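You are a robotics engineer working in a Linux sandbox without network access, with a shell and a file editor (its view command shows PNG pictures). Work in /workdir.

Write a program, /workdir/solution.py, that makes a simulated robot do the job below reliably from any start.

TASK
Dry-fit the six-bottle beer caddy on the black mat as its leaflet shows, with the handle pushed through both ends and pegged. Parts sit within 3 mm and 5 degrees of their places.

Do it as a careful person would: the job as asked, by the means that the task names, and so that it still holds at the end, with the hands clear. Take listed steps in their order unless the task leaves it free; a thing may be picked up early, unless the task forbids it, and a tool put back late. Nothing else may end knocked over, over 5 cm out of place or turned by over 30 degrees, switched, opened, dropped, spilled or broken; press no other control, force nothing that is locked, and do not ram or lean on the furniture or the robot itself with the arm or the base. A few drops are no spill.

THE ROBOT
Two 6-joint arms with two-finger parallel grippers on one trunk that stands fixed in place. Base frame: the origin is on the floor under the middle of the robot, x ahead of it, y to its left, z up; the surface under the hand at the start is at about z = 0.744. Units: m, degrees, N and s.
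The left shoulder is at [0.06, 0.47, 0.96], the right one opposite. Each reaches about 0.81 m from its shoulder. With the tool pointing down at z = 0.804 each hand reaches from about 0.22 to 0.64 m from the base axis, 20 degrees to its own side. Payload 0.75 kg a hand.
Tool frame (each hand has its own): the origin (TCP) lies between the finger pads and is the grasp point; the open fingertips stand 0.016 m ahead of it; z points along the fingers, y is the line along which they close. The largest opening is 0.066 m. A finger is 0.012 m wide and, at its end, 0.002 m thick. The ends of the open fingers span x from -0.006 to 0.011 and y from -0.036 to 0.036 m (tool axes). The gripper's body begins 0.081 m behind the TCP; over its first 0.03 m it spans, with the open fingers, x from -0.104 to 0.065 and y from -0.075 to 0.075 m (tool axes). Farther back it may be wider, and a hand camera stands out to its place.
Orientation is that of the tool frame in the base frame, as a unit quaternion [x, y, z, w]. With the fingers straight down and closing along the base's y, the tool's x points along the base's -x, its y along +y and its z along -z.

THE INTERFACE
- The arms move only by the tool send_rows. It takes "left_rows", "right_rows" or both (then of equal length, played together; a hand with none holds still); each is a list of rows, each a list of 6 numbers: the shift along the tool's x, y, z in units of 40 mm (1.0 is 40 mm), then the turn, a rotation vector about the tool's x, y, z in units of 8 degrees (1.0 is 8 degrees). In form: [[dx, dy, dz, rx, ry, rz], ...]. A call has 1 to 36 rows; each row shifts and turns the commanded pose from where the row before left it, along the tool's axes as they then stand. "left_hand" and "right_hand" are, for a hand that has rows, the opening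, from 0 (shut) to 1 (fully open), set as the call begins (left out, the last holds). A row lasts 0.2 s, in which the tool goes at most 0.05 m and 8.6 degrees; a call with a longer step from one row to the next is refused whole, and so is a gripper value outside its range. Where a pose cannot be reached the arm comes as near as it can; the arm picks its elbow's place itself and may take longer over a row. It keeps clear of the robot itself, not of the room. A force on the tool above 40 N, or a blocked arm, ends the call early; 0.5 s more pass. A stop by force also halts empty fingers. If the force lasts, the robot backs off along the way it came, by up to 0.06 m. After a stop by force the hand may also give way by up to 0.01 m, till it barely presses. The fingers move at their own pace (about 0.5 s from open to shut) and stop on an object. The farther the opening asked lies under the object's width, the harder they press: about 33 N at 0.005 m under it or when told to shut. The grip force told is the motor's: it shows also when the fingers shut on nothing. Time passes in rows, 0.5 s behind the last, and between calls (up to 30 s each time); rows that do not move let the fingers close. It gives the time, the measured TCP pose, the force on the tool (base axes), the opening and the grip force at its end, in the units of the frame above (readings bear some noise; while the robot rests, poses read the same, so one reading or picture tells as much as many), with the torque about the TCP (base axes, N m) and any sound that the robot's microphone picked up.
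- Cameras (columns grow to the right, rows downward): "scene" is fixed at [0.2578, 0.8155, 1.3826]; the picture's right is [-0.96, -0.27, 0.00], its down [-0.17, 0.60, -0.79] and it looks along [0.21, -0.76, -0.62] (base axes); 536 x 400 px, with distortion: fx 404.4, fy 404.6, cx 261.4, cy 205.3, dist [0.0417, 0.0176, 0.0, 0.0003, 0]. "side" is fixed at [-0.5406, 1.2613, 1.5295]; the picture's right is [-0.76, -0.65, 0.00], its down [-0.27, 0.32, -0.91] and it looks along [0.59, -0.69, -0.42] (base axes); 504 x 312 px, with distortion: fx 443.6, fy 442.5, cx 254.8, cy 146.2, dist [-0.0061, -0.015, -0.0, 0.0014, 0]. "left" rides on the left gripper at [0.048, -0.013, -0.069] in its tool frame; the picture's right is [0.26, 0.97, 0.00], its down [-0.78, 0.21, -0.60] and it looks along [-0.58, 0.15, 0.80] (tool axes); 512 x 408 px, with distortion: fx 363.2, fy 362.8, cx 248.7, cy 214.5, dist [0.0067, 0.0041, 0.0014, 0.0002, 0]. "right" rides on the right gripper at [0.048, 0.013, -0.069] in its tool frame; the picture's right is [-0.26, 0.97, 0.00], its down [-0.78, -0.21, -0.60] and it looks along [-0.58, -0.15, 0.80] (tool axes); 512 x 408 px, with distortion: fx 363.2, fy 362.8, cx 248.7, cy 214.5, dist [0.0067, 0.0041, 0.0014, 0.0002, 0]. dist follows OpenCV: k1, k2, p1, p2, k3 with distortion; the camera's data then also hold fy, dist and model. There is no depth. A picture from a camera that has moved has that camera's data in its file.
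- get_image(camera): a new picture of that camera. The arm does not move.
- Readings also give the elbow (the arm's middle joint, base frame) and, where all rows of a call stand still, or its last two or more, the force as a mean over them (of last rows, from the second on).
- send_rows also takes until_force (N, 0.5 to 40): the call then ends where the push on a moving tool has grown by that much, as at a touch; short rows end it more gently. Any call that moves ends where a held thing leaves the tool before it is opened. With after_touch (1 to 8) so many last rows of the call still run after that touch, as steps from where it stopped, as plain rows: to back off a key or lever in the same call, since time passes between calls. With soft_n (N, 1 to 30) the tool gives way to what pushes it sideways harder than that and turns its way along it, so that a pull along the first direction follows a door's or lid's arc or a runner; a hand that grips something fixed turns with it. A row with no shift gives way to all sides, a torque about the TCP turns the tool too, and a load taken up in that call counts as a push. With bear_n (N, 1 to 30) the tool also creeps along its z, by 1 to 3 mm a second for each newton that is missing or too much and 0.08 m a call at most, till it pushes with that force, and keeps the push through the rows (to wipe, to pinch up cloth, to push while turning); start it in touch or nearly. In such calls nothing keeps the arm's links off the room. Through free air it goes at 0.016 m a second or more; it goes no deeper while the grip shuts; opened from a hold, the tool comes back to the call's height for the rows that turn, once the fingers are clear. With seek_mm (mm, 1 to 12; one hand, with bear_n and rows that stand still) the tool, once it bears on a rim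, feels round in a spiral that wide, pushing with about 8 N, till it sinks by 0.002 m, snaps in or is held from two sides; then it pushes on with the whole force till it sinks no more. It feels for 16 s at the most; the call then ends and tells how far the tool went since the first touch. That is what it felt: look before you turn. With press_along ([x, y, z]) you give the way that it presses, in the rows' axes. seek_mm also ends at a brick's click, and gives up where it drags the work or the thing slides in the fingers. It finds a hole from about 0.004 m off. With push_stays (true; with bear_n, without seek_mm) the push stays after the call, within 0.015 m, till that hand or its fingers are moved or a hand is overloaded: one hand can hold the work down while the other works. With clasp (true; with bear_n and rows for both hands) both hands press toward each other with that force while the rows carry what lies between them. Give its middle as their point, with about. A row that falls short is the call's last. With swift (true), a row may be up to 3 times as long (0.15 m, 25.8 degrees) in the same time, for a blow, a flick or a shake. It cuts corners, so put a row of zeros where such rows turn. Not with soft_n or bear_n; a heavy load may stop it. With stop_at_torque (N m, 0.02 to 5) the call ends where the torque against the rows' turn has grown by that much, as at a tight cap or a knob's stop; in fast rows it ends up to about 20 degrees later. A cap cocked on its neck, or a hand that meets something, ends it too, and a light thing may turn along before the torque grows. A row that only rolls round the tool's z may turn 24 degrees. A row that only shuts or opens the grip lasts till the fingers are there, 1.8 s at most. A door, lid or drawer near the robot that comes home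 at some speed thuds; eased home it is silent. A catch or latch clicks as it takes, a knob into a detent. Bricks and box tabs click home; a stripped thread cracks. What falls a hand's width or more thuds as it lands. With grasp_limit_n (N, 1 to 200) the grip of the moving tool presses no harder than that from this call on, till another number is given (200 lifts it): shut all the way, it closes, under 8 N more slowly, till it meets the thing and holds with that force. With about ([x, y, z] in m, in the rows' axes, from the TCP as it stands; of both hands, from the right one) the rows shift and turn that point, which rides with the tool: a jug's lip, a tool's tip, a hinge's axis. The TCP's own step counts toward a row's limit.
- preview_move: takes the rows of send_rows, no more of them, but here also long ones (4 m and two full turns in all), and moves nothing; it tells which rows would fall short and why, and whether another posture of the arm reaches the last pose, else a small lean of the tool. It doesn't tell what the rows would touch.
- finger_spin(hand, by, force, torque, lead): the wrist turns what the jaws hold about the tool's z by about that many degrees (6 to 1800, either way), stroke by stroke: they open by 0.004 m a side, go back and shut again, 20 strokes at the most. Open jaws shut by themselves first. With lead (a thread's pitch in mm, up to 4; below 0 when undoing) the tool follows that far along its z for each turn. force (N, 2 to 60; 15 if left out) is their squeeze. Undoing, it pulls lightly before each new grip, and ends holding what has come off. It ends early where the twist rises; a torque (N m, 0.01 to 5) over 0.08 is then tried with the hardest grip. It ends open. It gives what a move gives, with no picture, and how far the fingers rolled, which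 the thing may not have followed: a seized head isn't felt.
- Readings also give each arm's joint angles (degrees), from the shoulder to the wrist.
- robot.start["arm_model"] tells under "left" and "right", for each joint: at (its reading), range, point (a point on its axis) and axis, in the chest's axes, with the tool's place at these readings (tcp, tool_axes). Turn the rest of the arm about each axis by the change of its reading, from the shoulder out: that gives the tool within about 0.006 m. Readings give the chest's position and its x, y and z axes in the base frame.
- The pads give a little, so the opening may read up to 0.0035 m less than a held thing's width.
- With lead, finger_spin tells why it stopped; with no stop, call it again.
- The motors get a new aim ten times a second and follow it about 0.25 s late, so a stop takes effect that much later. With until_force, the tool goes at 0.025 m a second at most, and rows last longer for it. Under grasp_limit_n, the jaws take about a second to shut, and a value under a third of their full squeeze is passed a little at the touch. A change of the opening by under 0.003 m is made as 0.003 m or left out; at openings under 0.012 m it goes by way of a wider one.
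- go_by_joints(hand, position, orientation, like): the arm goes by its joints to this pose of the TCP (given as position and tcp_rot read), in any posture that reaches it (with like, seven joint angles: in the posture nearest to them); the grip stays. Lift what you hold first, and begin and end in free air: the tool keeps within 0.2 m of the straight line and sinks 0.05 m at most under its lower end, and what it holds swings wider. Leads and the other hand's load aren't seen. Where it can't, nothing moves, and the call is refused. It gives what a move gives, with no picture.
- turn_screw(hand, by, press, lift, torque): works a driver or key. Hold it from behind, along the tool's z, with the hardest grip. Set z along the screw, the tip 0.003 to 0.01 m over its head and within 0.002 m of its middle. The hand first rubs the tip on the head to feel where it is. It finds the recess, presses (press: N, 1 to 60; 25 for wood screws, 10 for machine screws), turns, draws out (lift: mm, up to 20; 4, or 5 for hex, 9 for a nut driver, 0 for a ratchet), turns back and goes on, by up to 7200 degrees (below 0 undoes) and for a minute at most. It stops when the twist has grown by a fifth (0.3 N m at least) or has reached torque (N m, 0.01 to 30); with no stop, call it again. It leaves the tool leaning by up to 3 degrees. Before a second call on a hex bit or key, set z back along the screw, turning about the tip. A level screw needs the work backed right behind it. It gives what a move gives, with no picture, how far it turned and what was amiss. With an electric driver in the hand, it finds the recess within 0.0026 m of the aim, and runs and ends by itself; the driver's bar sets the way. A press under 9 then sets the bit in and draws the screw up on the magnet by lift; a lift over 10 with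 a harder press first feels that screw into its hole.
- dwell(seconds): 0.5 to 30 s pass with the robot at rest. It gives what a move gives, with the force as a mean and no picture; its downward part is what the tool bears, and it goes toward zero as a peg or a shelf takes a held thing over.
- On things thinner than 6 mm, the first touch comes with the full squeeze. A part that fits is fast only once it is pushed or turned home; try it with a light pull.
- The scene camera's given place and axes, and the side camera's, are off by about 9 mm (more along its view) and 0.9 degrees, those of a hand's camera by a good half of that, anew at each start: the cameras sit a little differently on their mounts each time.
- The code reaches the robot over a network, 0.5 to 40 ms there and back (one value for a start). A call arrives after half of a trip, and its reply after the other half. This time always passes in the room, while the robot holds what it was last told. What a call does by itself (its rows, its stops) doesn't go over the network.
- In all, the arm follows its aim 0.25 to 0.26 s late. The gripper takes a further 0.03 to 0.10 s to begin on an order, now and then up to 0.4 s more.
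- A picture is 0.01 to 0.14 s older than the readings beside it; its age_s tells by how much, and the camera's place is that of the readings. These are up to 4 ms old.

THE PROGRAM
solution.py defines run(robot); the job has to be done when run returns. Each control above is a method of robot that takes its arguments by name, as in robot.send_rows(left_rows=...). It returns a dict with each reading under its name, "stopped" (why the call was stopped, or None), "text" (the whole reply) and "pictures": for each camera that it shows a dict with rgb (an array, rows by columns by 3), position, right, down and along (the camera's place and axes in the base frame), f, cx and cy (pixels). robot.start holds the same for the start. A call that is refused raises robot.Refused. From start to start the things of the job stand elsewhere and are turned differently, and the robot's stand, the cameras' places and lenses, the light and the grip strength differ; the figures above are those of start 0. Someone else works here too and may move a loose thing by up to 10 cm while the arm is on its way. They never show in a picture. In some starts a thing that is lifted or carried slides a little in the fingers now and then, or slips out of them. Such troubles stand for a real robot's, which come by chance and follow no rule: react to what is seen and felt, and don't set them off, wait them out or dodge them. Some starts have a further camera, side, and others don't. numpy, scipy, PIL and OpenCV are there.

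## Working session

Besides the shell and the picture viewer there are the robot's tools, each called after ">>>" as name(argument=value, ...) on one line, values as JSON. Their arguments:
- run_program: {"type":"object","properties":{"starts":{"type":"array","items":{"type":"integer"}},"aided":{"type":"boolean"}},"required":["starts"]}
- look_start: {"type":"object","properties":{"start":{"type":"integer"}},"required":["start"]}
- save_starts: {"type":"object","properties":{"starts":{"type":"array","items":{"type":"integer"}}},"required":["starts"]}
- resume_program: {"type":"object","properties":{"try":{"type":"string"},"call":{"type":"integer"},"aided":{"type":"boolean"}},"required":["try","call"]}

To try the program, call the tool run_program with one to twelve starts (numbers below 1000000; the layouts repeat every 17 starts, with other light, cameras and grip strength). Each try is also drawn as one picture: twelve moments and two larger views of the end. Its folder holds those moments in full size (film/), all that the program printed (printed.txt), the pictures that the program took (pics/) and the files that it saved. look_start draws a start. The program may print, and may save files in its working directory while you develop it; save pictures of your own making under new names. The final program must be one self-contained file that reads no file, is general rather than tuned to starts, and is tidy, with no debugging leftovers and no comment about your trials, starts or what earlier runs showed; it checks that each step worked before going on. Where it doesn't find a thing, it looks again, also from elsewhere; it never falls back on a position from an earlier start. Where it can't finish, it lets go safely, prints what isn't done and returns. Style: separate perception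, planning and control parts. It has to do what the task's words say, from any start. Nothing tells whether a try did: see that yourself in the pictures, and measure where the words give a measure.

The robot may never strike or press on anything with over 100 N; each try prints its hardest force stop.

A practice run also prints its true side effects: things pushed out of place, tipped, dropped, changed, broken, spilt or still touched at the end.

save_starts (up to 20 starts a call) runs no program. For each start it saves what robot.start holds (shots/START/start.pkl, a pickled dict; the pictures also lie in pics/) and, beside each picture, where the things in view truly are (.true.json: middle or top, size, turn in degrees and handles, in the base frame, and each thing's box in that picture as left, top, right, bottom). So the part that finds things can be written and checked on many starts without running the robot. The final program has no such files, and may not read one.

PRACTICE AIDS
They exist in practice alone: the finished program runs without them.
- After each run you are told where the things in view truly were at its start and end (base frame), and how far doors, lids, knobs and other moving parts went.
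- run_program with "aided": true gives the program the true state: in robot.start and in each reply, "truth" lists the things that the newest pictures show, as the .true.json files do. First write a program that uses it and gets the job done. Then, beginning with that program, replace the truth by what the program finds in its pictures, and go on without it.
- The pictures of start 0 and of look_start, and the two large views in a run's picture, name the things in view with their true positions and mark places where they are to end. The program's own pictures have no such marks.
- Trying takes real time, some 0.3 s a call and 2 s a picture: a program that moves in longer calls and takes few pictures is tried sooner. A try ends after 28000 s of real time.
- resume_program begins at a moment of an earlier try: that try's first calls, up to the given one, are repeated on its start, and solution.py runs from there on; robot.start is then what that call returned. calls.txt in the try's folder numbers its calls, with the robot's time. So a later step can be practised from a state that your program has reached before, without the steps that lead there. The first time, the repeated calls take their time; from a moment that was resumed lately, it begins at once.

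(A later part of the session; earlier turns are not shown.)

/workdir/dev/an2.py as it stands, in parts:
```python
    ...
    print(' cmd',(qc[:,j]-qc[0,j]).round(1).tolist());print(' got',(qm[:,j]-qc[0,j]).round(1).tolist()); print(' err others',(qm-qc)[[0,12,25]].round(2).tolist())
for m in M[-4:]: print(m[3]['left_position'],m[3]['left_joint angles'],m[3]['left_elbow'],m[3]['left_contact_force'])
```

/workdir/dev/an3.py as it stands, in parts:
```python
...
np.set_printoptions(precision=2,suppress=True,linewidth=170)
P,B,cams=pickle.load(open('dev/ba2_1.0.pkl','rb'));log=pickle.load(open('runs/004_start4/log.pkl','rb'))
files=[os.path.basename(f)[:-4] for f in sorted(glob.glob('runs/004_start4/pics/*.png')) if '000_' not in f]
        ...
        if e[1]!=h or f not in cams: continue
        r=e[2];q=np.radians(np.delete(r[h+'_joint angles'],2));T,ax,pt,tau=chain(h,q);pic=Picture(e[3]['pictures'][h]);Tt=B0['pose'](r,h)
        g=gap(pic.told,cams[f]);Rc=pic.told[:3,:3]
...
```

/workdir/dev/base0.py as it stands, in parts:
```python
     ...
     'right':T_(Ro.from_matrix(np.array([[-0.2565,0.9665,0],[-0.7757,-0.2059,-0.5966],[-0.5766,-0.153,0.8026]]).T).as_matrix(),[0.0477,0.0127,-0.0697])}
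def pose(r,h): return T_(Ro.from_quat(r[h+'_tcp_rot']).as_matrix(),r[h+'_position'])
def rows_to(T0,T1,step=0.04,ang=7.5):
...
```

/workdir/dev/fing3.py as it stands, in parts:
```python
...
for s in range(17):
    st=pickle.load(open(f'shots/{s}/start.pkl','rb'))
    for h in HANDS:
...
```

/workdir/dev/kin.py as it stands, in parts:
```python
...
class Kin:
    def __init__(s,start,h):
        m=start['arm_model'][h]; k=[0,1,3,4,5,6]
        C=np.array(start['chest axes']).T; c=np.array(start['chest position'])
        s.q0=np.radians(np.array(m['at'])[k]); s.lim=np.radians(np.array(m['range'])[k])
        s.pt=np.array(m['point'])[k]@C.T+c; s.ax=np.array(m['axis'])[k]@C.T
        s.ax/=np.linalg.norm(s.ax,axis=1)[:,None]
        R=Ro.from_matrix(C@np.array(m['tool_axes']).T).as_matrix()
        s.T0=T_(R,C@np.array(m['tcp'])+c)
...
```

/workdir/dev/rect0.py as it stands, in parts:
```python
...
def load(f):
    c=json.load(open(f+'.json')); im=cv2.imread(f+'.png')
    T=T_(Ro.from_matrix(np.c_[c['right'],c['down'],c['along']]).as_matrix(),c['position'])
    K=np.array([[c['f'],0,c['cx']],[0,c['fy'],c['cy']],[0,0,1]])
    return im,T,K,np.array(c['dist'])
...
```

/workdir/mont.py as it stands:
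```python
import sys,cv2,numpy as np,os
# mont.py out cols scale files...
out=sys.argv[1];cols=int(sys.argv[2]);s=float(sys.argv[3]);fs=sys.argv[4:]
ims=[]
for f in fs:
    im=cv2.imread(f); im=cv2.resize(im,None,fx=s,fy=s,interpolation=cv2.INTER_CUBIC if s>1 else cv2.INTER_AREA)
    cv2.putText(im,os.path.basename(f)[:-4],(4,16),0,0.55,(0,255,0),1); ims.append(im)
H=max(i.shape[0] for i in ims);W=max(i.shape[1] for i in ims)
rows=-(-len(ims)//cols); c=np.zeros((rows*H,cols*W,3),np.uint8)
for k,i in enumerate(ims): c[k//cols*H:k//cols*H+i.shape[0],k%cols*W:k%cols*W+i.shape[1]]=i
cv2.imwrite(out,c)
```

View /workdir/v/a.png

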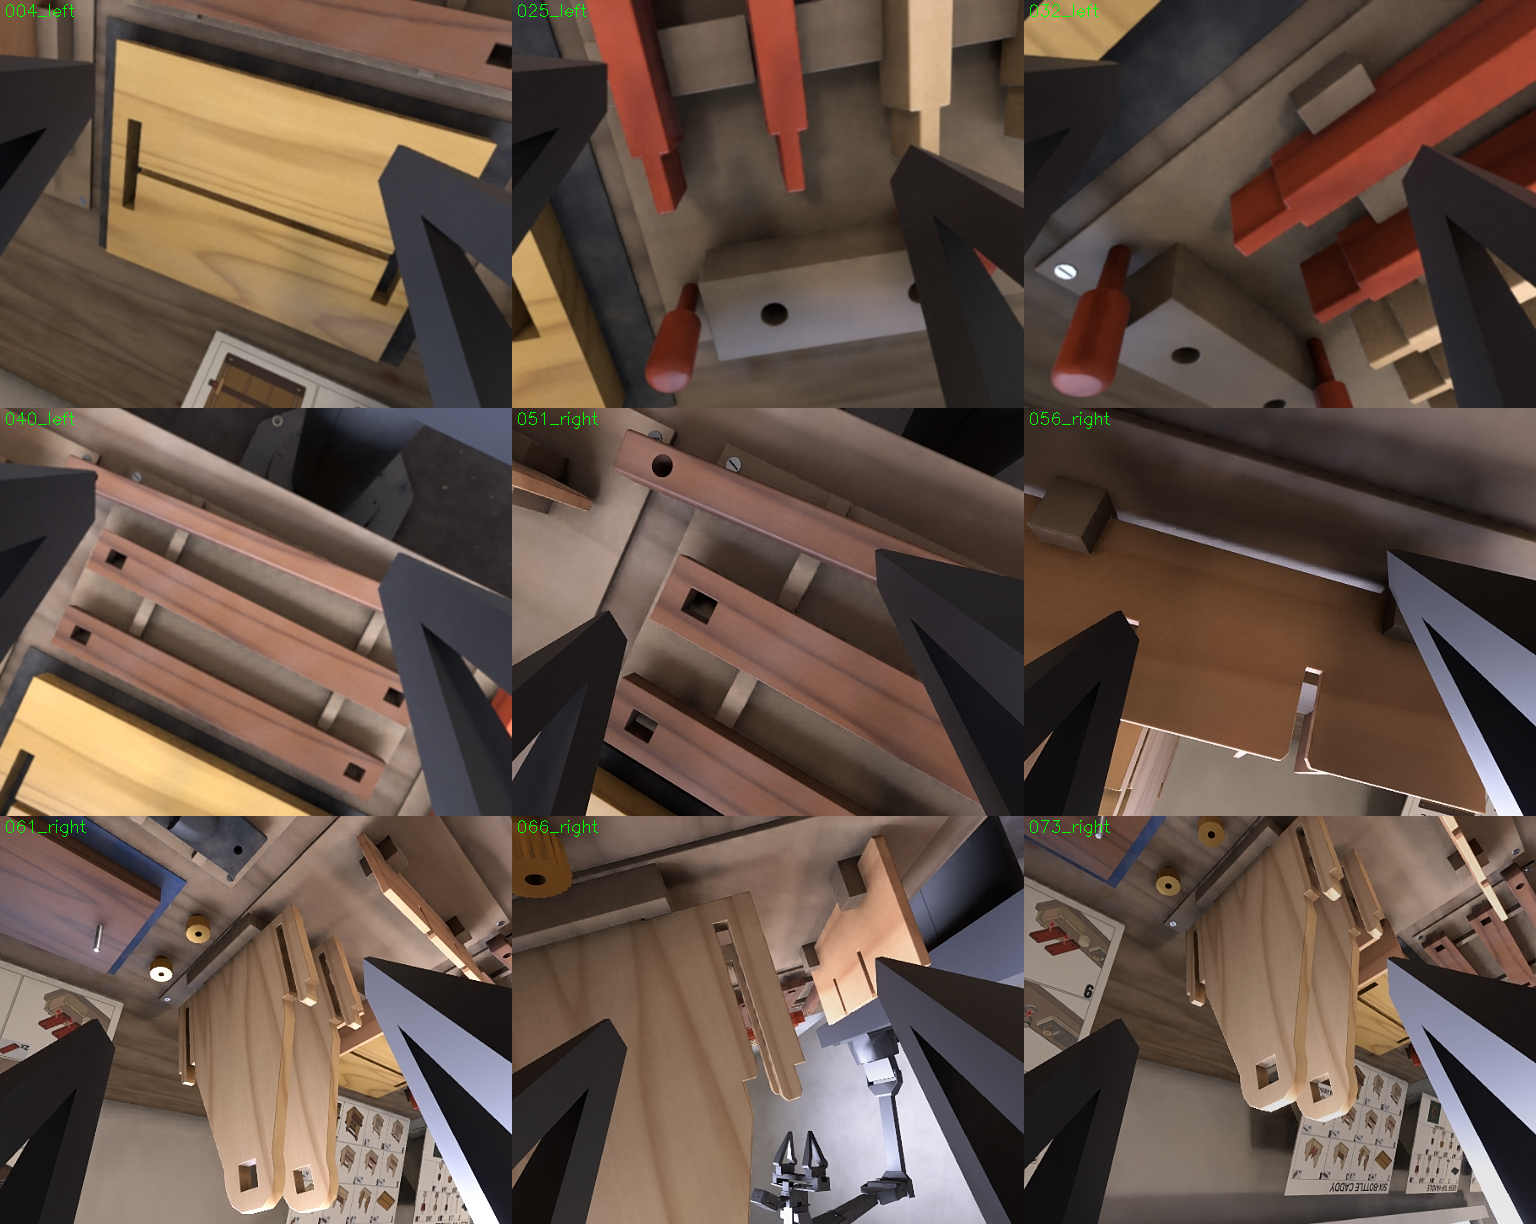

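```bash
cd /workdir && python3 - <<'E'
import pickle,numpy as np
np.set_printoptions(precision=5,suppress=True,linewidth=170)
log=pickle.load(open('runs/004_start4/log.pkl','rb'))
r=log[3][3]
for k,v in r.items():
    if k not in('pictures',): print(k,repr(v)[:900])
for e in log:
    if e[0]=='pic':
        print({k:(v if k!='rgb' else v.shape) for k,v in e[3]['pictures'][e[1]].items()}, e[3].keys());break
for s in range(17):
    st=pickle.load(open(f'shots/{s}/start.pkl','rb'))
    print(s,list(st['pictures']),np.round(st['pictures']['scene']['position'],2),st['chest position'],np.round(st['left_position'],2),np.round(st['right_position'],2),st['arm_model']['left']['joints'][0] if 'joints' in st['arm_model']['left'] else list(st['arm_model']['left'])[:3])
print(st['arm_model']['left'])
E
cat dev/an5.py dev/ex3.py; cat runs/006*/calls.txt | head -20
```

```text
stopped None
text 'taken'
taken ''
truth [{'name': 'caddy floor', 'centre': [0.552, -0.002, 0.751], 'size': [0.264, 0.19, 0.018], 'yaw': -90.0, 'tilt': 0, 'foot_top_z': [0.742, 0.76]}, {'name': 'end panel', 'centre': [0.505, -0.332, 0.874], 'size': [0.19, 0.012, 0.256], 'yaw': 0.0, 'tilt': 0, 'foot_top_z': [0.746, 1.002]}, {'name': 'pale slat', 'centre': [0.419, 0.395, 0.763], 'size': [0.248, 0.012, 0.026], 'yaw': 0.0, 'tilt': 0, 'foot_top_z': [0.75, 0.776]}, {'name': 'red slat', 'centre': [0.419, 0.227, 0.763], 'size': [0.248, 0.012, 0.026], 'yaw': 0.0, 'tilt': 0, 'foot_top_z': [0.75, 0.776]}, {'name': 'pale slat', 'centre': [0.419, 0.311, 0.763], 'size': [0.248, 0.012, 0.026], 'yaw': 0.0, 'tilt': 0, 'foot_top_z': [0.75, 0.776]}, {'name': 'top rail', 'centre': [0.35, -0.002, 0.757], 'size': [0.26, 0.032, 0.011], 'yaw': -90.0, 'tilt': 0, 'foot_top_z': [0.752, 0.763]}, {'name': 'short divider', 'centre': [0.505, -0.207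, 0.781], 
{'position': array([0.4204, 0.0505, 1.0229]), 'right': array([-0.1996,  0.9413, -0.2725]), 'down': array([0.8774, 0.2955, 0.3781]), 'along': array([ 0.4363, -0.1637, -0.8848]), 'f': 363.2, 'cx': 248.7, 'cy': 214.5, 'fy': 362.8, 'dist': array([0.0067, 0.0041, 0.0014, 0.0002, 0.    ]), 'model': 'radial', 'age_s': 0.033, 'rgb': (408, 512, 3)} dict_keys(['stopped', 'text', 'taken', 'truth', 'pictures'])
0 ['scene', 'right', 'left', 'side'] [0.26 0.82 1.38] [-0.0001, -0.0001, 0.9597] [0.31 0.17 1.08] [ 0.38 -0.16  0.98] ['at', 'range', 'point']
1 ['scene', 'right', 'left', 'side'] [0.35 0.78 1.43] [0.0002, -0.0002, 0.9601] [0.33 0.13 1.  ] [ 0.32 -0.14  1.  ] ['at', 'range', 'point']
2 ['scene', 'right', 'left', 'side'] [0.2  0.68 1.48] [-0.0, -0.0003, 0.9602] [0.33 0.13 1.05] [ 0.37 -0.19  1.03] ['at', 'range', 'point']
3 ['scene', 'right', 'left', 'side'] [0.08 1.02 2.18] [0.0001, -0.0001, 0.9599] [0.31 0.18 1.08] [ 0.32 -0.14  1.01] ['at', 'range', 'point']
4 ['scene', 'right', 'left', 'side'] [ 0.18 -0.7   1.43] [0.0, -0.0002, 0.96] [0.33 0.12 1.05] [ 0.32 -0.15  1.07] ['at', 'range', 'point']
5 ['scene', 'right', 'left', 'side'] [-0.01 -0.62  1.96] [-0.0001, 0.0, 0.9601] [0.38 0.23 1.01] [ 0.34 -0.11  1.02] ['at', 'range', 'point']
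6 ['scene', 'right', 'left', 'side'] [0.17 0.51 1.67] [-0.0001, 0.0, 0.96] [0.33 0.12 0.99] [ 0.32 -0.14  1.  ] ['at', 'range', 'point']
7 ['scene', 'right', 'left', 'side'] [0.27 0.76 1.39] [-0.0001, 0.0001, 0.96] [0.32 0.15 1.06] [ 0.33 -0.12  1.04] ['at', 'range', 'point']
8 ['scene', 'right', 'left', 'side'] [0.68 0.64 1.5 ] [0.0, 0.0, 0.9599] [0.39 0.15 0.95] [ 0.38 -0.18  1.  ] ['at', 'range', 'point']
9 ['scene', 'right', 'left', 'side'] [-0.61 -1.23  2.33] [0.0, -0.0001, 0.96] [0.32 0.14 1.01] [ 0.34 -0.1   1.  ] ['at', 'range', 'point']
10 ['scene', 'right', 'left', 'side'] [0.13 1.03 1.58] [0.0, -0.0001, 0.9599] [0.32 0.14 1.01] [ 0.37 -0.19  1.  ] ['at', 'range', 'point']
11 ['scene', 'right', 'left', 'side'] [0.64 0.54 1.54] [0.0, 0.0002, 0.9602] [0.35 0.04 1.02] [ 0.33 -0.25  1.08] ['at', 'range', 'point']
12 ['scene', 'right', 'left', 'side'] [0.33 0.81 1.42] [-0.0, -0.0, 0.9601] [0.31 0.17 1.06] [ 0.37 -0.19  1.  ] ['at', 'range', 'point']
13 ['scene', 'right', 'left', 'side'] [0.2  0.85 1.88] [-0.0, 0.0002, 0.9601] [0.39 0.14 0.95] [ 0.39 -0.16  0.98] ['at', 'range', 'point']
14 ['scene', 'right', 'left', 'side'] [ 0.24 -0.45  1.61] [-0.0001, 0.0001, 0.9601] [0.48 0.36 1.  ] [ 0.29 -0.03  0.95] ['at', 'range', 'point']
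15 ['scene', 'right', 'left', 'side'] [-0.28 -0.85  2.14] [-0.0, 0.0002, 0.9598] [0.36 0.21 1.01] [ 0.33 -0.13  1.04] ['at', 'range', 'point']
16 ['scene', 'right', 'left', 'side'] [0.41 0.76 1.41] [0.0, 0.0001, 0.96] [0.31 0.17 1.06] [ 0.37 -0.19  0.98] ['at', 'range', 'point']
{'at': [50.32, 7.51, 0.0, 79.62, -0.01, 93.72, 50.19], 'range': [[-175.0, 175.0], [-104.0, 70.0], [0.0, 0.0], [2.0, 178.0], [-175.0, 175.0], [-105.0, 126.0], [-175.0, 175.0]], 'point': [[0.06, 0.47, -0.048], [0.06, 0.47, 0.0], [0.06, 0.47, 0.0], [0.1227, 0.3944, 0.2896], [0.2502, 0.2406, 0.2997], [0.314, 0.1638, 0.3047], [0.313, 0.165, 0.1999]], 'axis': [[0.0, 0.0, -1.0], [0.7697, 0.6384, 0.0], [0.0, 0.0, 0.0], [0.7697, 0.6384, 0.0], [-0.6376, 0.7687, -0.05], [0.7697, 0.6384, 0.0001], [0.0094, -0.0116, 0.9999]], 'slides': [False, False, False, False, False, False, False], 'tcp': [0.3122, 0.1661, 0.1049], 'tool_axes': [[-1.0, 0.0016, 0.0086], [0.0017, 0.9999, 0.0115], [-0.0086, 0.0116, -0.9999]]}
exec(open('dev/base0.py').read())
np.set_printoptions(precision=2,suppress=True,linewidth=170)
L=pickle.load(open('runs/006_start4/log.pkl','rb'))[1:]
p0=L[0][2][:3,3]
for i,e in enumerate(L):
    T=pose(e[3],'right');q=np.degrees(ik('right',T)-ik('right',e[2]))
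    if i<62 or i>98 or i%2: print('%3d %5.1f'%(i,e[3]['clock']),' '.join('%5.1f'%x for x in np.r_[1000*(e[2][:3,3]-p0),1000*(T[:3,3]-p0)]),'|',' '.join('%5.2f'%x for x in np.degrees(rvec(T[:3,:3]@e[2][:3,:3].T))),'|',' '.join('%5.2f'%x for x in q))
def run(robot):
    b=Bot(robot)
    T=T_(ori(0,30),[0.52,-0.11,0.95])
    b.goq('right',T,hand=0.3)
    for i in range(8): b.send('right',[[0.]*6])
    for i in range(4): b.send('right',[[0.]*6]*5)
    for i in range(20):
        T=T.copy();T[2,3]-=0.002;b.go('right',T,wait=0)
    for i in range(20):
        T=T.copy();T[2,3]+=0.002;b.go('right',T,wait=0)
    for ax in (0,1):
      for s in (1,-1):
        for i in range(12):
            T=T.copy();T[ax,3]+=0.001*s;b.go('right',T,wait=0)
    for i in range(6):
        T=T.copy();T[2,3]-=0.01;b.go('right',T,wait=0,step=0.002)
    b.save()
    print(robot.preview_move(right_rows=[[0,0,3.,0,0,0]]))
1 2.9 s send_rows
2 3.6 s send_rows
3 4.3 s send_rows
4 5.0 s send_rows
5 5.7 s send_rows
6 6.4 s send_rows
7 7.1 s send_rows
8 7.8 s send_rows
9 8.5 s send_rows
10 10.1 s send_rows
11 11.6 s send_rows
12 13.1 s send_rows
13 14.6 s send_rows
14 15.2 s send_rows
15 16.0 s send_rows
16 16.7 s send_rows
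17 17.4 s send_rows
18 18.1 s send_rows
19 18.8 s send_rows
20 19.5 s send_rows
```

```bash
cd /workdir && python3 - <<'E'
import pickle,numpy as np
np.set_printoptions(precision=6,suppress=True,linewidth=170)
log=pickle.load(open('runs/004_start4/log.pkl','rb'))
r=log[2][3]
for k,v in r.items():
    if k not in('pictures','truth'): print(k,repr(v)[:300])
E
python3 dev/an5.py | head -130
```

```text
stopped None
text "clock: 6.0\nleft_position: [0.4551, 0.036, 0.946]\nleft_tcp_rot: [0.041, 0.983, -0.16, -0.082]\nleft_contact_force: [-19.6, 16.5, -3.4]\nleft_mean force: [-18.4, 16.05, -3.24]\nleft_moment: [0.28, 0.11, -0.05]\nleft_gripper_width: 0.0659\nleft_grip_force: 0.2\nleft_joint angles: [40.9, 50.9, 0.0, 3
clock 6.0
left_position [0.4551, 0.036, 0.946]
left_tcp_rot [0.041, 0.983, -0.16, -0.082]
left_contact_force [-19.6, 16.5, -3.4]
left_mean force [-18.4, 16.05, -3.24]
left_moment [0.28, 0.11, -0.05]
left_gripper_width 0.0659
left_grip_force 0.2
left_joint angles [40.9, 50.9, 0.0, 33.3, 20.3, 91.5, 37.4]
left_elbow [0.264, 0.2931, 1.103]
right_position [0.25, -0.3994, 1.1006]
right_tcp_rot [0.0, 1.0, 0.003, 0.002]
right_contact_force [6.0, 3.0, 3.2]
right_mean force [6.02, 2.83, 3.31]
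right_moment [0.0, -0.23, -0.05]
right_gripper_width 0.0659
right_grip_force 0.0
right_joint angles [20.0, -29.2, 0.0, 109.7, 0.3, 99.1, 20.0]
right_elbow [-0.0281, -0.502, 1.251]
left joints allow a turn about the tool's z of [210.0, -130.0]
chest position [0.0, -0.0002, 0.96]
chest axes [[1.0, 0.0, 0.0], [0.0, 1.0, 0.0], [0.0, 0.0, 1.0]]
  0   2.9   0.0   0.0   0.0  -3.8  -1.3   1.2 | -0.08  0.45 -0.14 |  0.13 -0.59  0.63  0.28  0.40  0.07
  1   3.6   0.0   0.0   0.0  -3.7  -1.2   1.2 | -0.08  0.45 -0.14 |  0.13 -0.56  0.57  0.28  0.42  0.06
  2   4.3   0.0   0.0   0.0  -3.6  -1.1   1.3 | -0.08  0.45 -0.14 |  0.13 -0.53  0.51  0.29  0.45  0.04
  3   5.0   0.0   0.0   0.0  -3.5  -1.0   1.3 |  0.03  0.45 -0.11 |  0.10 -0.56  0.56  0.37  0.33  0.01
  4   5.7   0.0   0.0   0.0  -3.4  -1.0   1.4 |  0.03  0.45 -0.11 |  0.09 -0.55  0.52  0.38  0.36 -0.01
  5   6.4   0.0   0.0   0.0  -3.3  -0.9   1.4 |  0.03  0.45 -0.11 |  0.09 -0.52  0.46  0.39  0.38 -0.02
  6   7.1   0.0   0.0   0.0  -3.3  -0.9   1.5 |  0.03  0.45 -0.11 |  0.09 -0.52  0.45  0.39  0.39 -0.03
  7   7.8   0.0   0.0   0.0  -2.8  -0.8   1.2 |  0.03  0.45 -0.11 |  0.06 -0.41  0.33  0.40  0.39 -0.07
  8   8.5   0.0   0.0   0.0  -2.7  -0.7   1.2 |  0.03  0.34 -0.11 |  0.08 -0.43  0.39  0.28  0.30  0.03
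  9  10.1   0.0   0.0   0.0  -2.6  -0.6   1.2 |  0.03  0.34 -0.11 |  0.08 -0.40  0.33  0.29  0.32  0.02
 10  11.6   0.0   0.0   0.0  -2.5  -0.6   1.2 |  0.03  0.34 -0.11 |  0.08 -0.38  0.31  0.29  0.32  0.00
 11  13.1   0.0   0.0   0.0  -2.4  -0.5   1.2 |  0.03  0.34 -0.11 |  0.08 -0.35  0.25  0.30  0.35 -0.01
 12  14.6   0.0   0.0   0.0  -2.3  -0.4   1.2 |  0.03  0.34 -0.11 |  0.08 -0.32  0.20  0.30  0.37 -0.02
 13  15.2   0.0   0.0  -2.0  -2.1   0.1   1.6 |  0.17  0.20 -0.19 |  0.11 -0.41 -0.06  0.30  0.55  0.03
 14  16.0   0.0   0.0  -4.0  -1.4   0.6   1.1 |  0.28 -0.02 -0.16 |  0.12 -0.44 -0.23  0.22  0.52  0.04
 15  16.7   0.0   0.0  -6.0  -1.3   1.0  -0.2 |  0.39 -0.02 -0.13 |  0.11 -0.45 -0.34  0.33  0.54 -0.04
 16  17.4   0.0   0.0  -8.0  -0.7   1.3  -2.9 |  0.50 -0.02 -0.10 |  0.06 -0.35 -0.38  0.41  0.37 -0.08
 17  18.1   0.0   0.0 -10.0  -0.3   1.8  -4.8 |  0.50 -0.02 -0.10 |  0.07 -0.22 -0.63  0.44  0.47 -0.13
 18  18.8   0.0   0.0 -12.0  -0.6   1.7  -6.3 |  0.50 -0.02 -0.10 |  0.08 -0.31 -0.57  0.44  0.51 -0.13
 19  19.5   0.0   0.0 -14.0  -0.2   2.0  -8.5 |  0.47 -0.13  0.01 |  0.09 -0.26 -0.59  0.35  0.39 -0.17
 20  20.2   0.0   0.0 -16.0  -0.3   1.8 -11.1 |  0.39 -0.02 -0.13 |  0.10 -0.16 -0.67  0.36  0.56 -0.09
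 21  20.9   0.0   0.0 -18.0  -0.2   1.7 -12.3 |  0.39 -0.13 -0.13 |  0.11 -0.25 -0.64  0.26  0.55 -0.05
 22  21.6   0.0   0.0 -20.0  -0.3   1.7 -13.5 |  0.39 -0.13 -0.13 |  0.11 -0.31 -0.69  0.29  0.66 -0.10
 23  22.3   0.0   0.0 -22.0  -0.6   1.5 -15.9 |  0.39 -0.13 -0.13 |  0.12 -0.37 -0.50  0.26  0.55 -0.04
 24  23.0   0.0   0.0 -24.0  -0.3   1.7 -17.7 |  0.50 -0.13 -0.10 |  0.08 -0.37 -0.55  0.36  0.48 -0.11
 25  23.7   0.0   0.0 -26.0  -0.1   2.0 -19.8 |  0.50 -0.13 -0.10 |  0.09 -0.30 -0.66  0.37  0.51 -0.13
 26  24.4   0.0   0.0 -28.0   0.0   2.3 -23.4 |  0.53 -0.13 -0.21 |  0.12 -0.14 -0.62  0.29  0.37  0.12
 27  25.1   0.0   0.0 -30.0  -0.4   1.6 -25.4 |  0.39 -0.02 -0.13 |  0.09 -0.23 -0.50  0.35  0.46 -0.07
 28  25.8   0.0   0.0 -32.0  -0.9   1.2 -28.2 |  0.39 -0.02 -0.13 |  0.10 -0.32 -0.18  0.28  0.26  0.05
 29  26.5   0.0   0.0 -34.0  -0.6   1.1 -29.7 |  0.39 -0.02 -0.13 |  0.06 -0.33 -0.27  0.33  0.33 -0.03
 30  27.2   0.0   0.0 -36.0  -0.2   1.5 -31.4 |  0.39 -0.13 -0.13 |  0.09 -0.27 -0.40  0.23  0.34  0.02
 31  27.9   0.0   0.0 -38.0   0.2   1.6 -33.3 |  0.50 -0.13 -0.10 |  0.04 -0.26 -0.43  0.33  0.25 -0.06
 32  28.6   0.0   0.0 -40.0   0.3   1.9 -35.0 |  0.39 -0.13 -0.13 |  0.08 -0.17 -0.66  0.28  0.48 -0.07
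 33  29.3   0.0   0.0 -38.0  -0.2   1.3 -35.8 |  0.39 -0.02 -0.13 |  0.05 -0.12 -0.22  0.26  0.09  0.08
 34  30.0   0.0   0.0 -36.0  -0.5   0.7 -36.4 |  0.17  0.09 -0.19 |  0.06  0.06 -0.06  0.11  0.03  0.24
 35  30.7   0.0   0.0 -34.0  -0.9  -0.1 -36.5 | -0.08  0.34 -0.14 |  0.02  0.19  0.04  0.18  0.11  0.08
 36  31.4   0.0   0.0 -32.0  -1.3  -0.5 -36.6 | -0.19  0.45 -0.17 |  0.02  0.29  0.24  0.12 -0.01  0.19
 37  32.1   0.0   0.0 -30.0  -1.3  -0.2 -34.5 | -0.30  0.45 -0.20 |  0.08  0.39  0.06  0.06  0.19  0.21
 38  32.8   0.0   0.0 -28.0  -1.4  -0.3 -34.5 | -0.30  0.45 -0.20 |  0.08  0.47  0.30 -0.04 -0.11  0.39
 39  33.5   0.0   0.0 -26.0  -2.2  -1.0 -34.8 | -0.52  0.82 -0.26 |  0.06  0.62  0.37  0.11  0.07  0.30
 40  34.2   0.0   0.0 -24.0  -1.2  -0.1 -31.3 | -0.41  0.68 -0.23 |  0.06  0.70 -0.02  0.14  0.18  0.20
 41  34.9   0.0   0.0 -22.0  -1.6  -0.5 -31.0 | -0.52  0.82 -0.26 |  0.05  0.78  0.13  0.14  0.14  0.25
 42  35.6   0.0   0.0 -20.0  -1.4  -0.5 -29.7 | -0.55  0.93 -0.15 |  0.00  0.87  0.07  0.27  0.13  0.03
 43  36.3   0.0   0.0 -18.0  -1.6  -0.7 -29.6 | -0.69  1.04 -0.07 | -0.00  0.99  0.20  0.26  0.03 -0.01
 44  37.0   0.0   0.0 -16.0  -2.2  -0.9 -29.6 | -0.92  1.04 -0.13 |  0.09  1.09  0.42 -0.01 -0.04  0.27
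 45  37.7   0.0   0.0 -14.0  -2.1  -1.2 -28.4 | -1.03  1.18 -0.16 |  0.06  1.20  0.33  0.06  0.10  0.18
 46  38.4   0.0   0.0 -12.0  -2.0  -1.2 -27.3 | -1.03  1.29 -0.16 |  0.02  1.30  0.31  0.16  0.08  0.12
 47  39.1   0.0   0.0 -10.0  -2.5  -1.5 -26.5 | -1.14  1.29 -0.19 |  0.07  1.29  0.56  0.00 -0.03  0.30
 48  39.8   0.0   0.0  -8.0  -1.5  -0.8 -23.6 | -0.91  1.18 -0.13 |  0.01  1.33  0.35  0.11 -0.14  0.19
 49  40.5   0.0   0.0  -6.0  -1.6  -0.8 -21.9 | -1.00  1.29 -0.27 |  0.03  1.43  0.19  0.13  0.10  0.26
 50  41.2   0.0   0.0  -4.0  -1.6  -1.2 -21.1 | -1.11  1.29 -0.30 |  0.03  1.48  0.34  0.00  0.00  0.37
 51  41.9   0.0   0.0  -2.0  -0.8   0.0 -17.7 | -0.91  1.18 -0.13 |  0.02  1.53  0.02  0.14 -0.02  0.14
 52  42.6   0.0   0.0   0.0  -1.3  -0.6 -17.1 | -1.14  1.29 -0.19 |  0.04  1.57  0.17  0.03  0.05  0.23
 53  43.3   1.0   0.0   0.0  -1.3  -0.3 -16.0 | -1.06  1.29 -0.05 |  0.11  1.33  0.37  0.12  0.00  0.15
 54  44.0   2.0   0.0   0.0  -0.6  -0.8 -15.2 | -1.06  1.29 -0.05 |  0.09  1.17  0.50  0.13  0.03  0.12
 55  44.8   3.0   0.0   0.0   1.7   0.6  -9.9 | -0.58  0.93 -0.04 |  0.07  0.98 -0.08  0.26  0.19 -0.01
 56  45.5   4.0   0.0   0.0   1.8   0.7  -9.6 | -0.58  0.82 -0.04 |  0.18  0.79  0.22  0.10  0.06  0.20
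 57  46.1   5.0   0.0   0.0   1.9   0.7  -9.4 | -0.58  0.82 -0.04 |  0.25  0.64  0.45  0.05  0.02  0.31
 58  46.9   6.0   0.0   0.0   3.0   0.8  -7.9 | -0.55  0.68 -0.15 |  0.29  0.56  0.33 -0.07  0.15  0.45
 59  47.6   7.0   0.0   0.0   4.4   1.0  -5.6 | -0.22  0.45 -0.06 |  0.24  0.28  0.45  0.01 -0.12  0.39
 60  48.3   8.0   0.0   0.0   6.3   0.9  -2.7 | -0.08  0.34 -0.14 |  0.16  0.20  0.06  0.10  0.14  0.26
 61  49.0   9.0   0.0   0.0   7.1   0.3  -2.5 | -0.08  0.34 -0.14 |  0.13  0.06  0.26  0.10  0.07  0.26
 63  50.4  11.0   0.0   0.0   9.1   1.3   0.5 |  0.14  0.09 -0.08 |  0.21 -0.13  0.10  0.08  0.10  0.27
 65  51.8  11.0   0.0   0.0  10.0   0.9   1.0 |  0.14  0.09 -0.08 |  0.10 -0.06 -0.11  0.14  0.20  0.10
 67  53.2   9.0   0.0   0.0   9.4   0.3  -0.8 |  0.20  0.34 -0.30 | -0.09  0.28 -0.45  0.40  0.31  0.02
 69  54.6   7.0   0.0   0.0   8.7  -0.2  -2.2 | -0.02  0.45 -0.36 | -0.20  0.64 -0.84  0.39  0.54 -0.13
 71  56.0   5.0   0.0   0.0   6.4  -1.4  -7.4 | -0.35  0.82 -0.45 | -0.27  0.94 -0.48  0.37  0.38 -0.04
 73  57.4   3.0   0.0   0.0   4.5  -0.3  -8.7 | -0.49  0.82 -0.37 | -0.17  1.23 -0.73  0.27  0.45 -0.03
 75  58.8   1.0   0.0   0.0   2.4  -0.7 -12.1 | -0.63  1.04 -0.29 | -0.22  1.44 -0.49  0.34  0.22 -0.10
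 77  60.2   0.0   1.0   0.0   1.0  -0.6 -12.8 | -0.63  1.04 -0.29 | -0.26  1.26 -0.05  0.29 -0.04 -0.02
 79  61.6   0.0   3.0   0.0  -0.5   0.9 -12.4 | -0.77  1.04 -0.21 | -0.16  0.97  0.38  0.17 -0.06  0.04
 81  63.0   0.0   5.0   0.0   0.0   2.8  -9.3 | -0.55  0.93 -0.15 | -0.24  0.73  0.24  0.34  0.02 -0.19
 83  64.4   0.0   7.0   0.0   0.5   4.4  -5.7 | -0.30  0.57 -0.20 | -0.28  0.33  0.35  0.22 -0.10 -0.09
 85  65.8   0.0   9.0   0.0   0.8   7.4  -0.9 |  0.09  0.34 -0.33 | -0.25  0.10 -0.11  0.34  0.19 -0.05
 87  67.2   0.0  11.0   0.0   0.0   8.8  -0.1 |  0.09  0.20 -0.33 | -0.20 -0.22  0.34  0.17  0.01  0.12
 89  68.6   0.0  11.0   0.0   0.5   9.9   0.1 |  0.09  0.20 -0.33 | -0.15  0.03 -0.14  0.20  0.23  0.06
 91  70.0   0.0   9.0   0.0   0.5   9.8  -0.7 |  0.06  0.34 -0.22 | -0.04  0.42 -0.71  0.36  0.50 -0.09
 93  71.4   0.0   7.0   0.0  -0.8   8.5  -4.7 | -0.19  0.45 -0.17 |  0.14  0.64 -0.35  0.14  0.26  0.21
 95  72.8   0.0   5.0   0.0  -0.8   6.1  -8.1 | -0.41  0.82 -0.23 |  0.08  0.98 -0.42  0.28  0.38  0.13
 97  74.2   0.0   3.0   0.0  -0.6   4.8  -9.9 | -0.41  0.82 -0.23 |  0.12  1.21 -0.45  0.22  0.22  0.26
 99  75.6   0.0   1.0   0.0  -1.4   3.3 -12.6 | -0.66  1.04 -0.18 |  0.23  1.48 -0.46  0.20  0.31  0.28
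100  76.3   0.0   0.0   0.0  -1.3   2.5 -12.8 | -0.63  1.04 -0.29 |  0.24  1.55 -0.54  0.18  0.35  0.41
101  78.0   0.0   0.0 -10.0  -0.2   1.9 -17.1 | -0.33  0.82 -0.09 |  0.06  1.10 -0.80  0.46  0.50 -0.17
102  79.8   0.0   0.0 -20.0  -0.6   1.3 -23.1 | -0.22  0.45 -0.06 |  0.10  0.55 -0.51  0.25  0.45 -0.09
103  81.5   0.0   0.0 -30.0  -0.5   1.2 -27.5 |  0.31  0.20 -0.27 |  0.05 -0.04 -0.50  0.44  0.51 -0.00
104  83.2   0.0   0.0 -40.0  -0.3   1.2 -35.4 |  0.31 -0.02 -0.27 |  0.09 -0.22 -0.51  0.27  0.58  0.05
105  84.9   0.0   0.0 -50.0   0.3   2.0 -43.4 |  0.28 -0.02 -0.16 |  0.09 -0.19 -0.98  0.45  0.94 -0.32
106  86.6   0.0   0.0 -60.0  -0.3   1.4 -53.5 |  0.42 -0.13 -0.24 |  0.10 -0.46 -0.44  0.31  0.57 -0.01
```

```bash
cd /workdir && python3 mont.py v/a.png 2 1.5 shots/0/pics/000_side.png shots/9/pics/000_scene.png shots/15/pics/000_scene.png shots/14/pics/000_scene.png && cat dev/bafix.py
```

```text
s=open('dev/ba3.py').read()
extra='''
FX=dict(c1=330,c2=350,c3=488,c4=508,ct=762,cw=6.8,cy0=169,cy1=411,px0=286,px1=615,py0=163,py1=417,bx0=580,bx1=612,by0=187,by1=293,bt=766,
 qx0=280,qx1=434,qy=138,be0=76,be1=86,bex0=285,bex1=428,rx0=285,rx1=617,ry0_=-416,ry1_=-167,kx0=448,kx1=562,kt=761,k0=-188,k1=-414,cl0=60,cl1=80,clw=18,clt=766)
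P.update(FX);shapes0=shapes
def shapes(p):
    S=shapes0(p)
    class O: pass
    o=O();o.__dict__.update(p);ys=[184.7+42.1*i for i in range(6)]
    e=[o.cy0]+[y+s*o.cw for y in ys for s in(-1,1)]+[o.cy1]
    comb=[(e[0],744),(e[-1],744)]+[q for k in range(12,-1,-2) for q in ([(e[k+1],750)] if k<12 else [])+[(e[k+1],o.ct),(e[k],o.ct)]+([(e[k],750)] if k else [])]
    S['fx']=Shape([block(o.px0,o.px1,o.py0,o.py1,740,744),Prism('yzx',comb,o.c1,o.c2),Prism('yzx',comb,o.c3,o.c4),block(o.bx0,o.bx1,o.by0,o.by1,744,o.bt),
      block(o.qx0,o.qx1,-2-o.qy,-2+o.qy,740,744),block(o.bex0,o.bex1,-2+o.be0,-2+o.be1,744,752),block(o.bex0,o.bex1,-2-o.be1,-2-o.be0,744,752),block(o.rx0,o.rx1,o.ry0_,o.ry1_,740,744),
      *[block(o.kx0,o.kx1,a,b,744,o.kt) for a,b in ((-203.3,o.k0),(-263.3,-210.7),(-325,-270.7),(-388.8,-338.6),(o.k1,-402.2))],
      *[block(335+t*3.7 if t>0 else 335-o.clw,335+o.clw if t>0 else 335-3.7,-292.5+min(s*o.cl0,s*o.cl1),-292.5+max(s*o.cl0,s*o.cl1),744,o.clt) for s in(1,-1) for t in(1,-1)]])
    return S
B.append(('fx',np.eye(4)))
'''
s=s.replace("fixed=set(",extra+"fixed=set(").replace("names=[n for n in P if n not in fixed]","names=list(FX)").replace("P=dict(P0);P.update(mat_x=153,mat_y=110,hc=0.7)","P,BB,cams=pickle.load(open('dev/ba3.pkl','rb'))").replace("cams=pickle.load(open('dev/cams4.pkl','rb'));","")
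s=s.replace("B=layout4();B[9]=('handle',frame(rz(-87*DEG),(.292,-.03,.761)));B.append(('slat',shift(.409,.1847,.763)));B.append(('peg',shift(.565,.277,.77)))","B=BB\nfor k in keys:\n    if 'left' in k: pics[k].focal+=4.1;pics[k].centre+=[1.4,1.9]")
s=s.replace("(3,2.5,2,1.5,1.2,1,0.8,0.7,0.7,0.6)","(4,3,3,2.5,2,1.5,1.2,1,0.6)").replace("pr[len(names):len(names)+6]=1e12","pr[len(names):len(names)+6*nb]=1e12;pr[len(names)+6*nb:]*=1e8").replace("match(pic,st,6,sig)","match(pic,st,10,sig)").replace("if 0: im","if sig==0.6: im").replace("'dev/ba3.pkl','wb'","'dev/bafix.pkl','wb'").replace("B[9:16]","B[:0]").replace("print(sig,","0 and print(sig,").replace("1/3.**2","1/6.**2")
exec(s)
```

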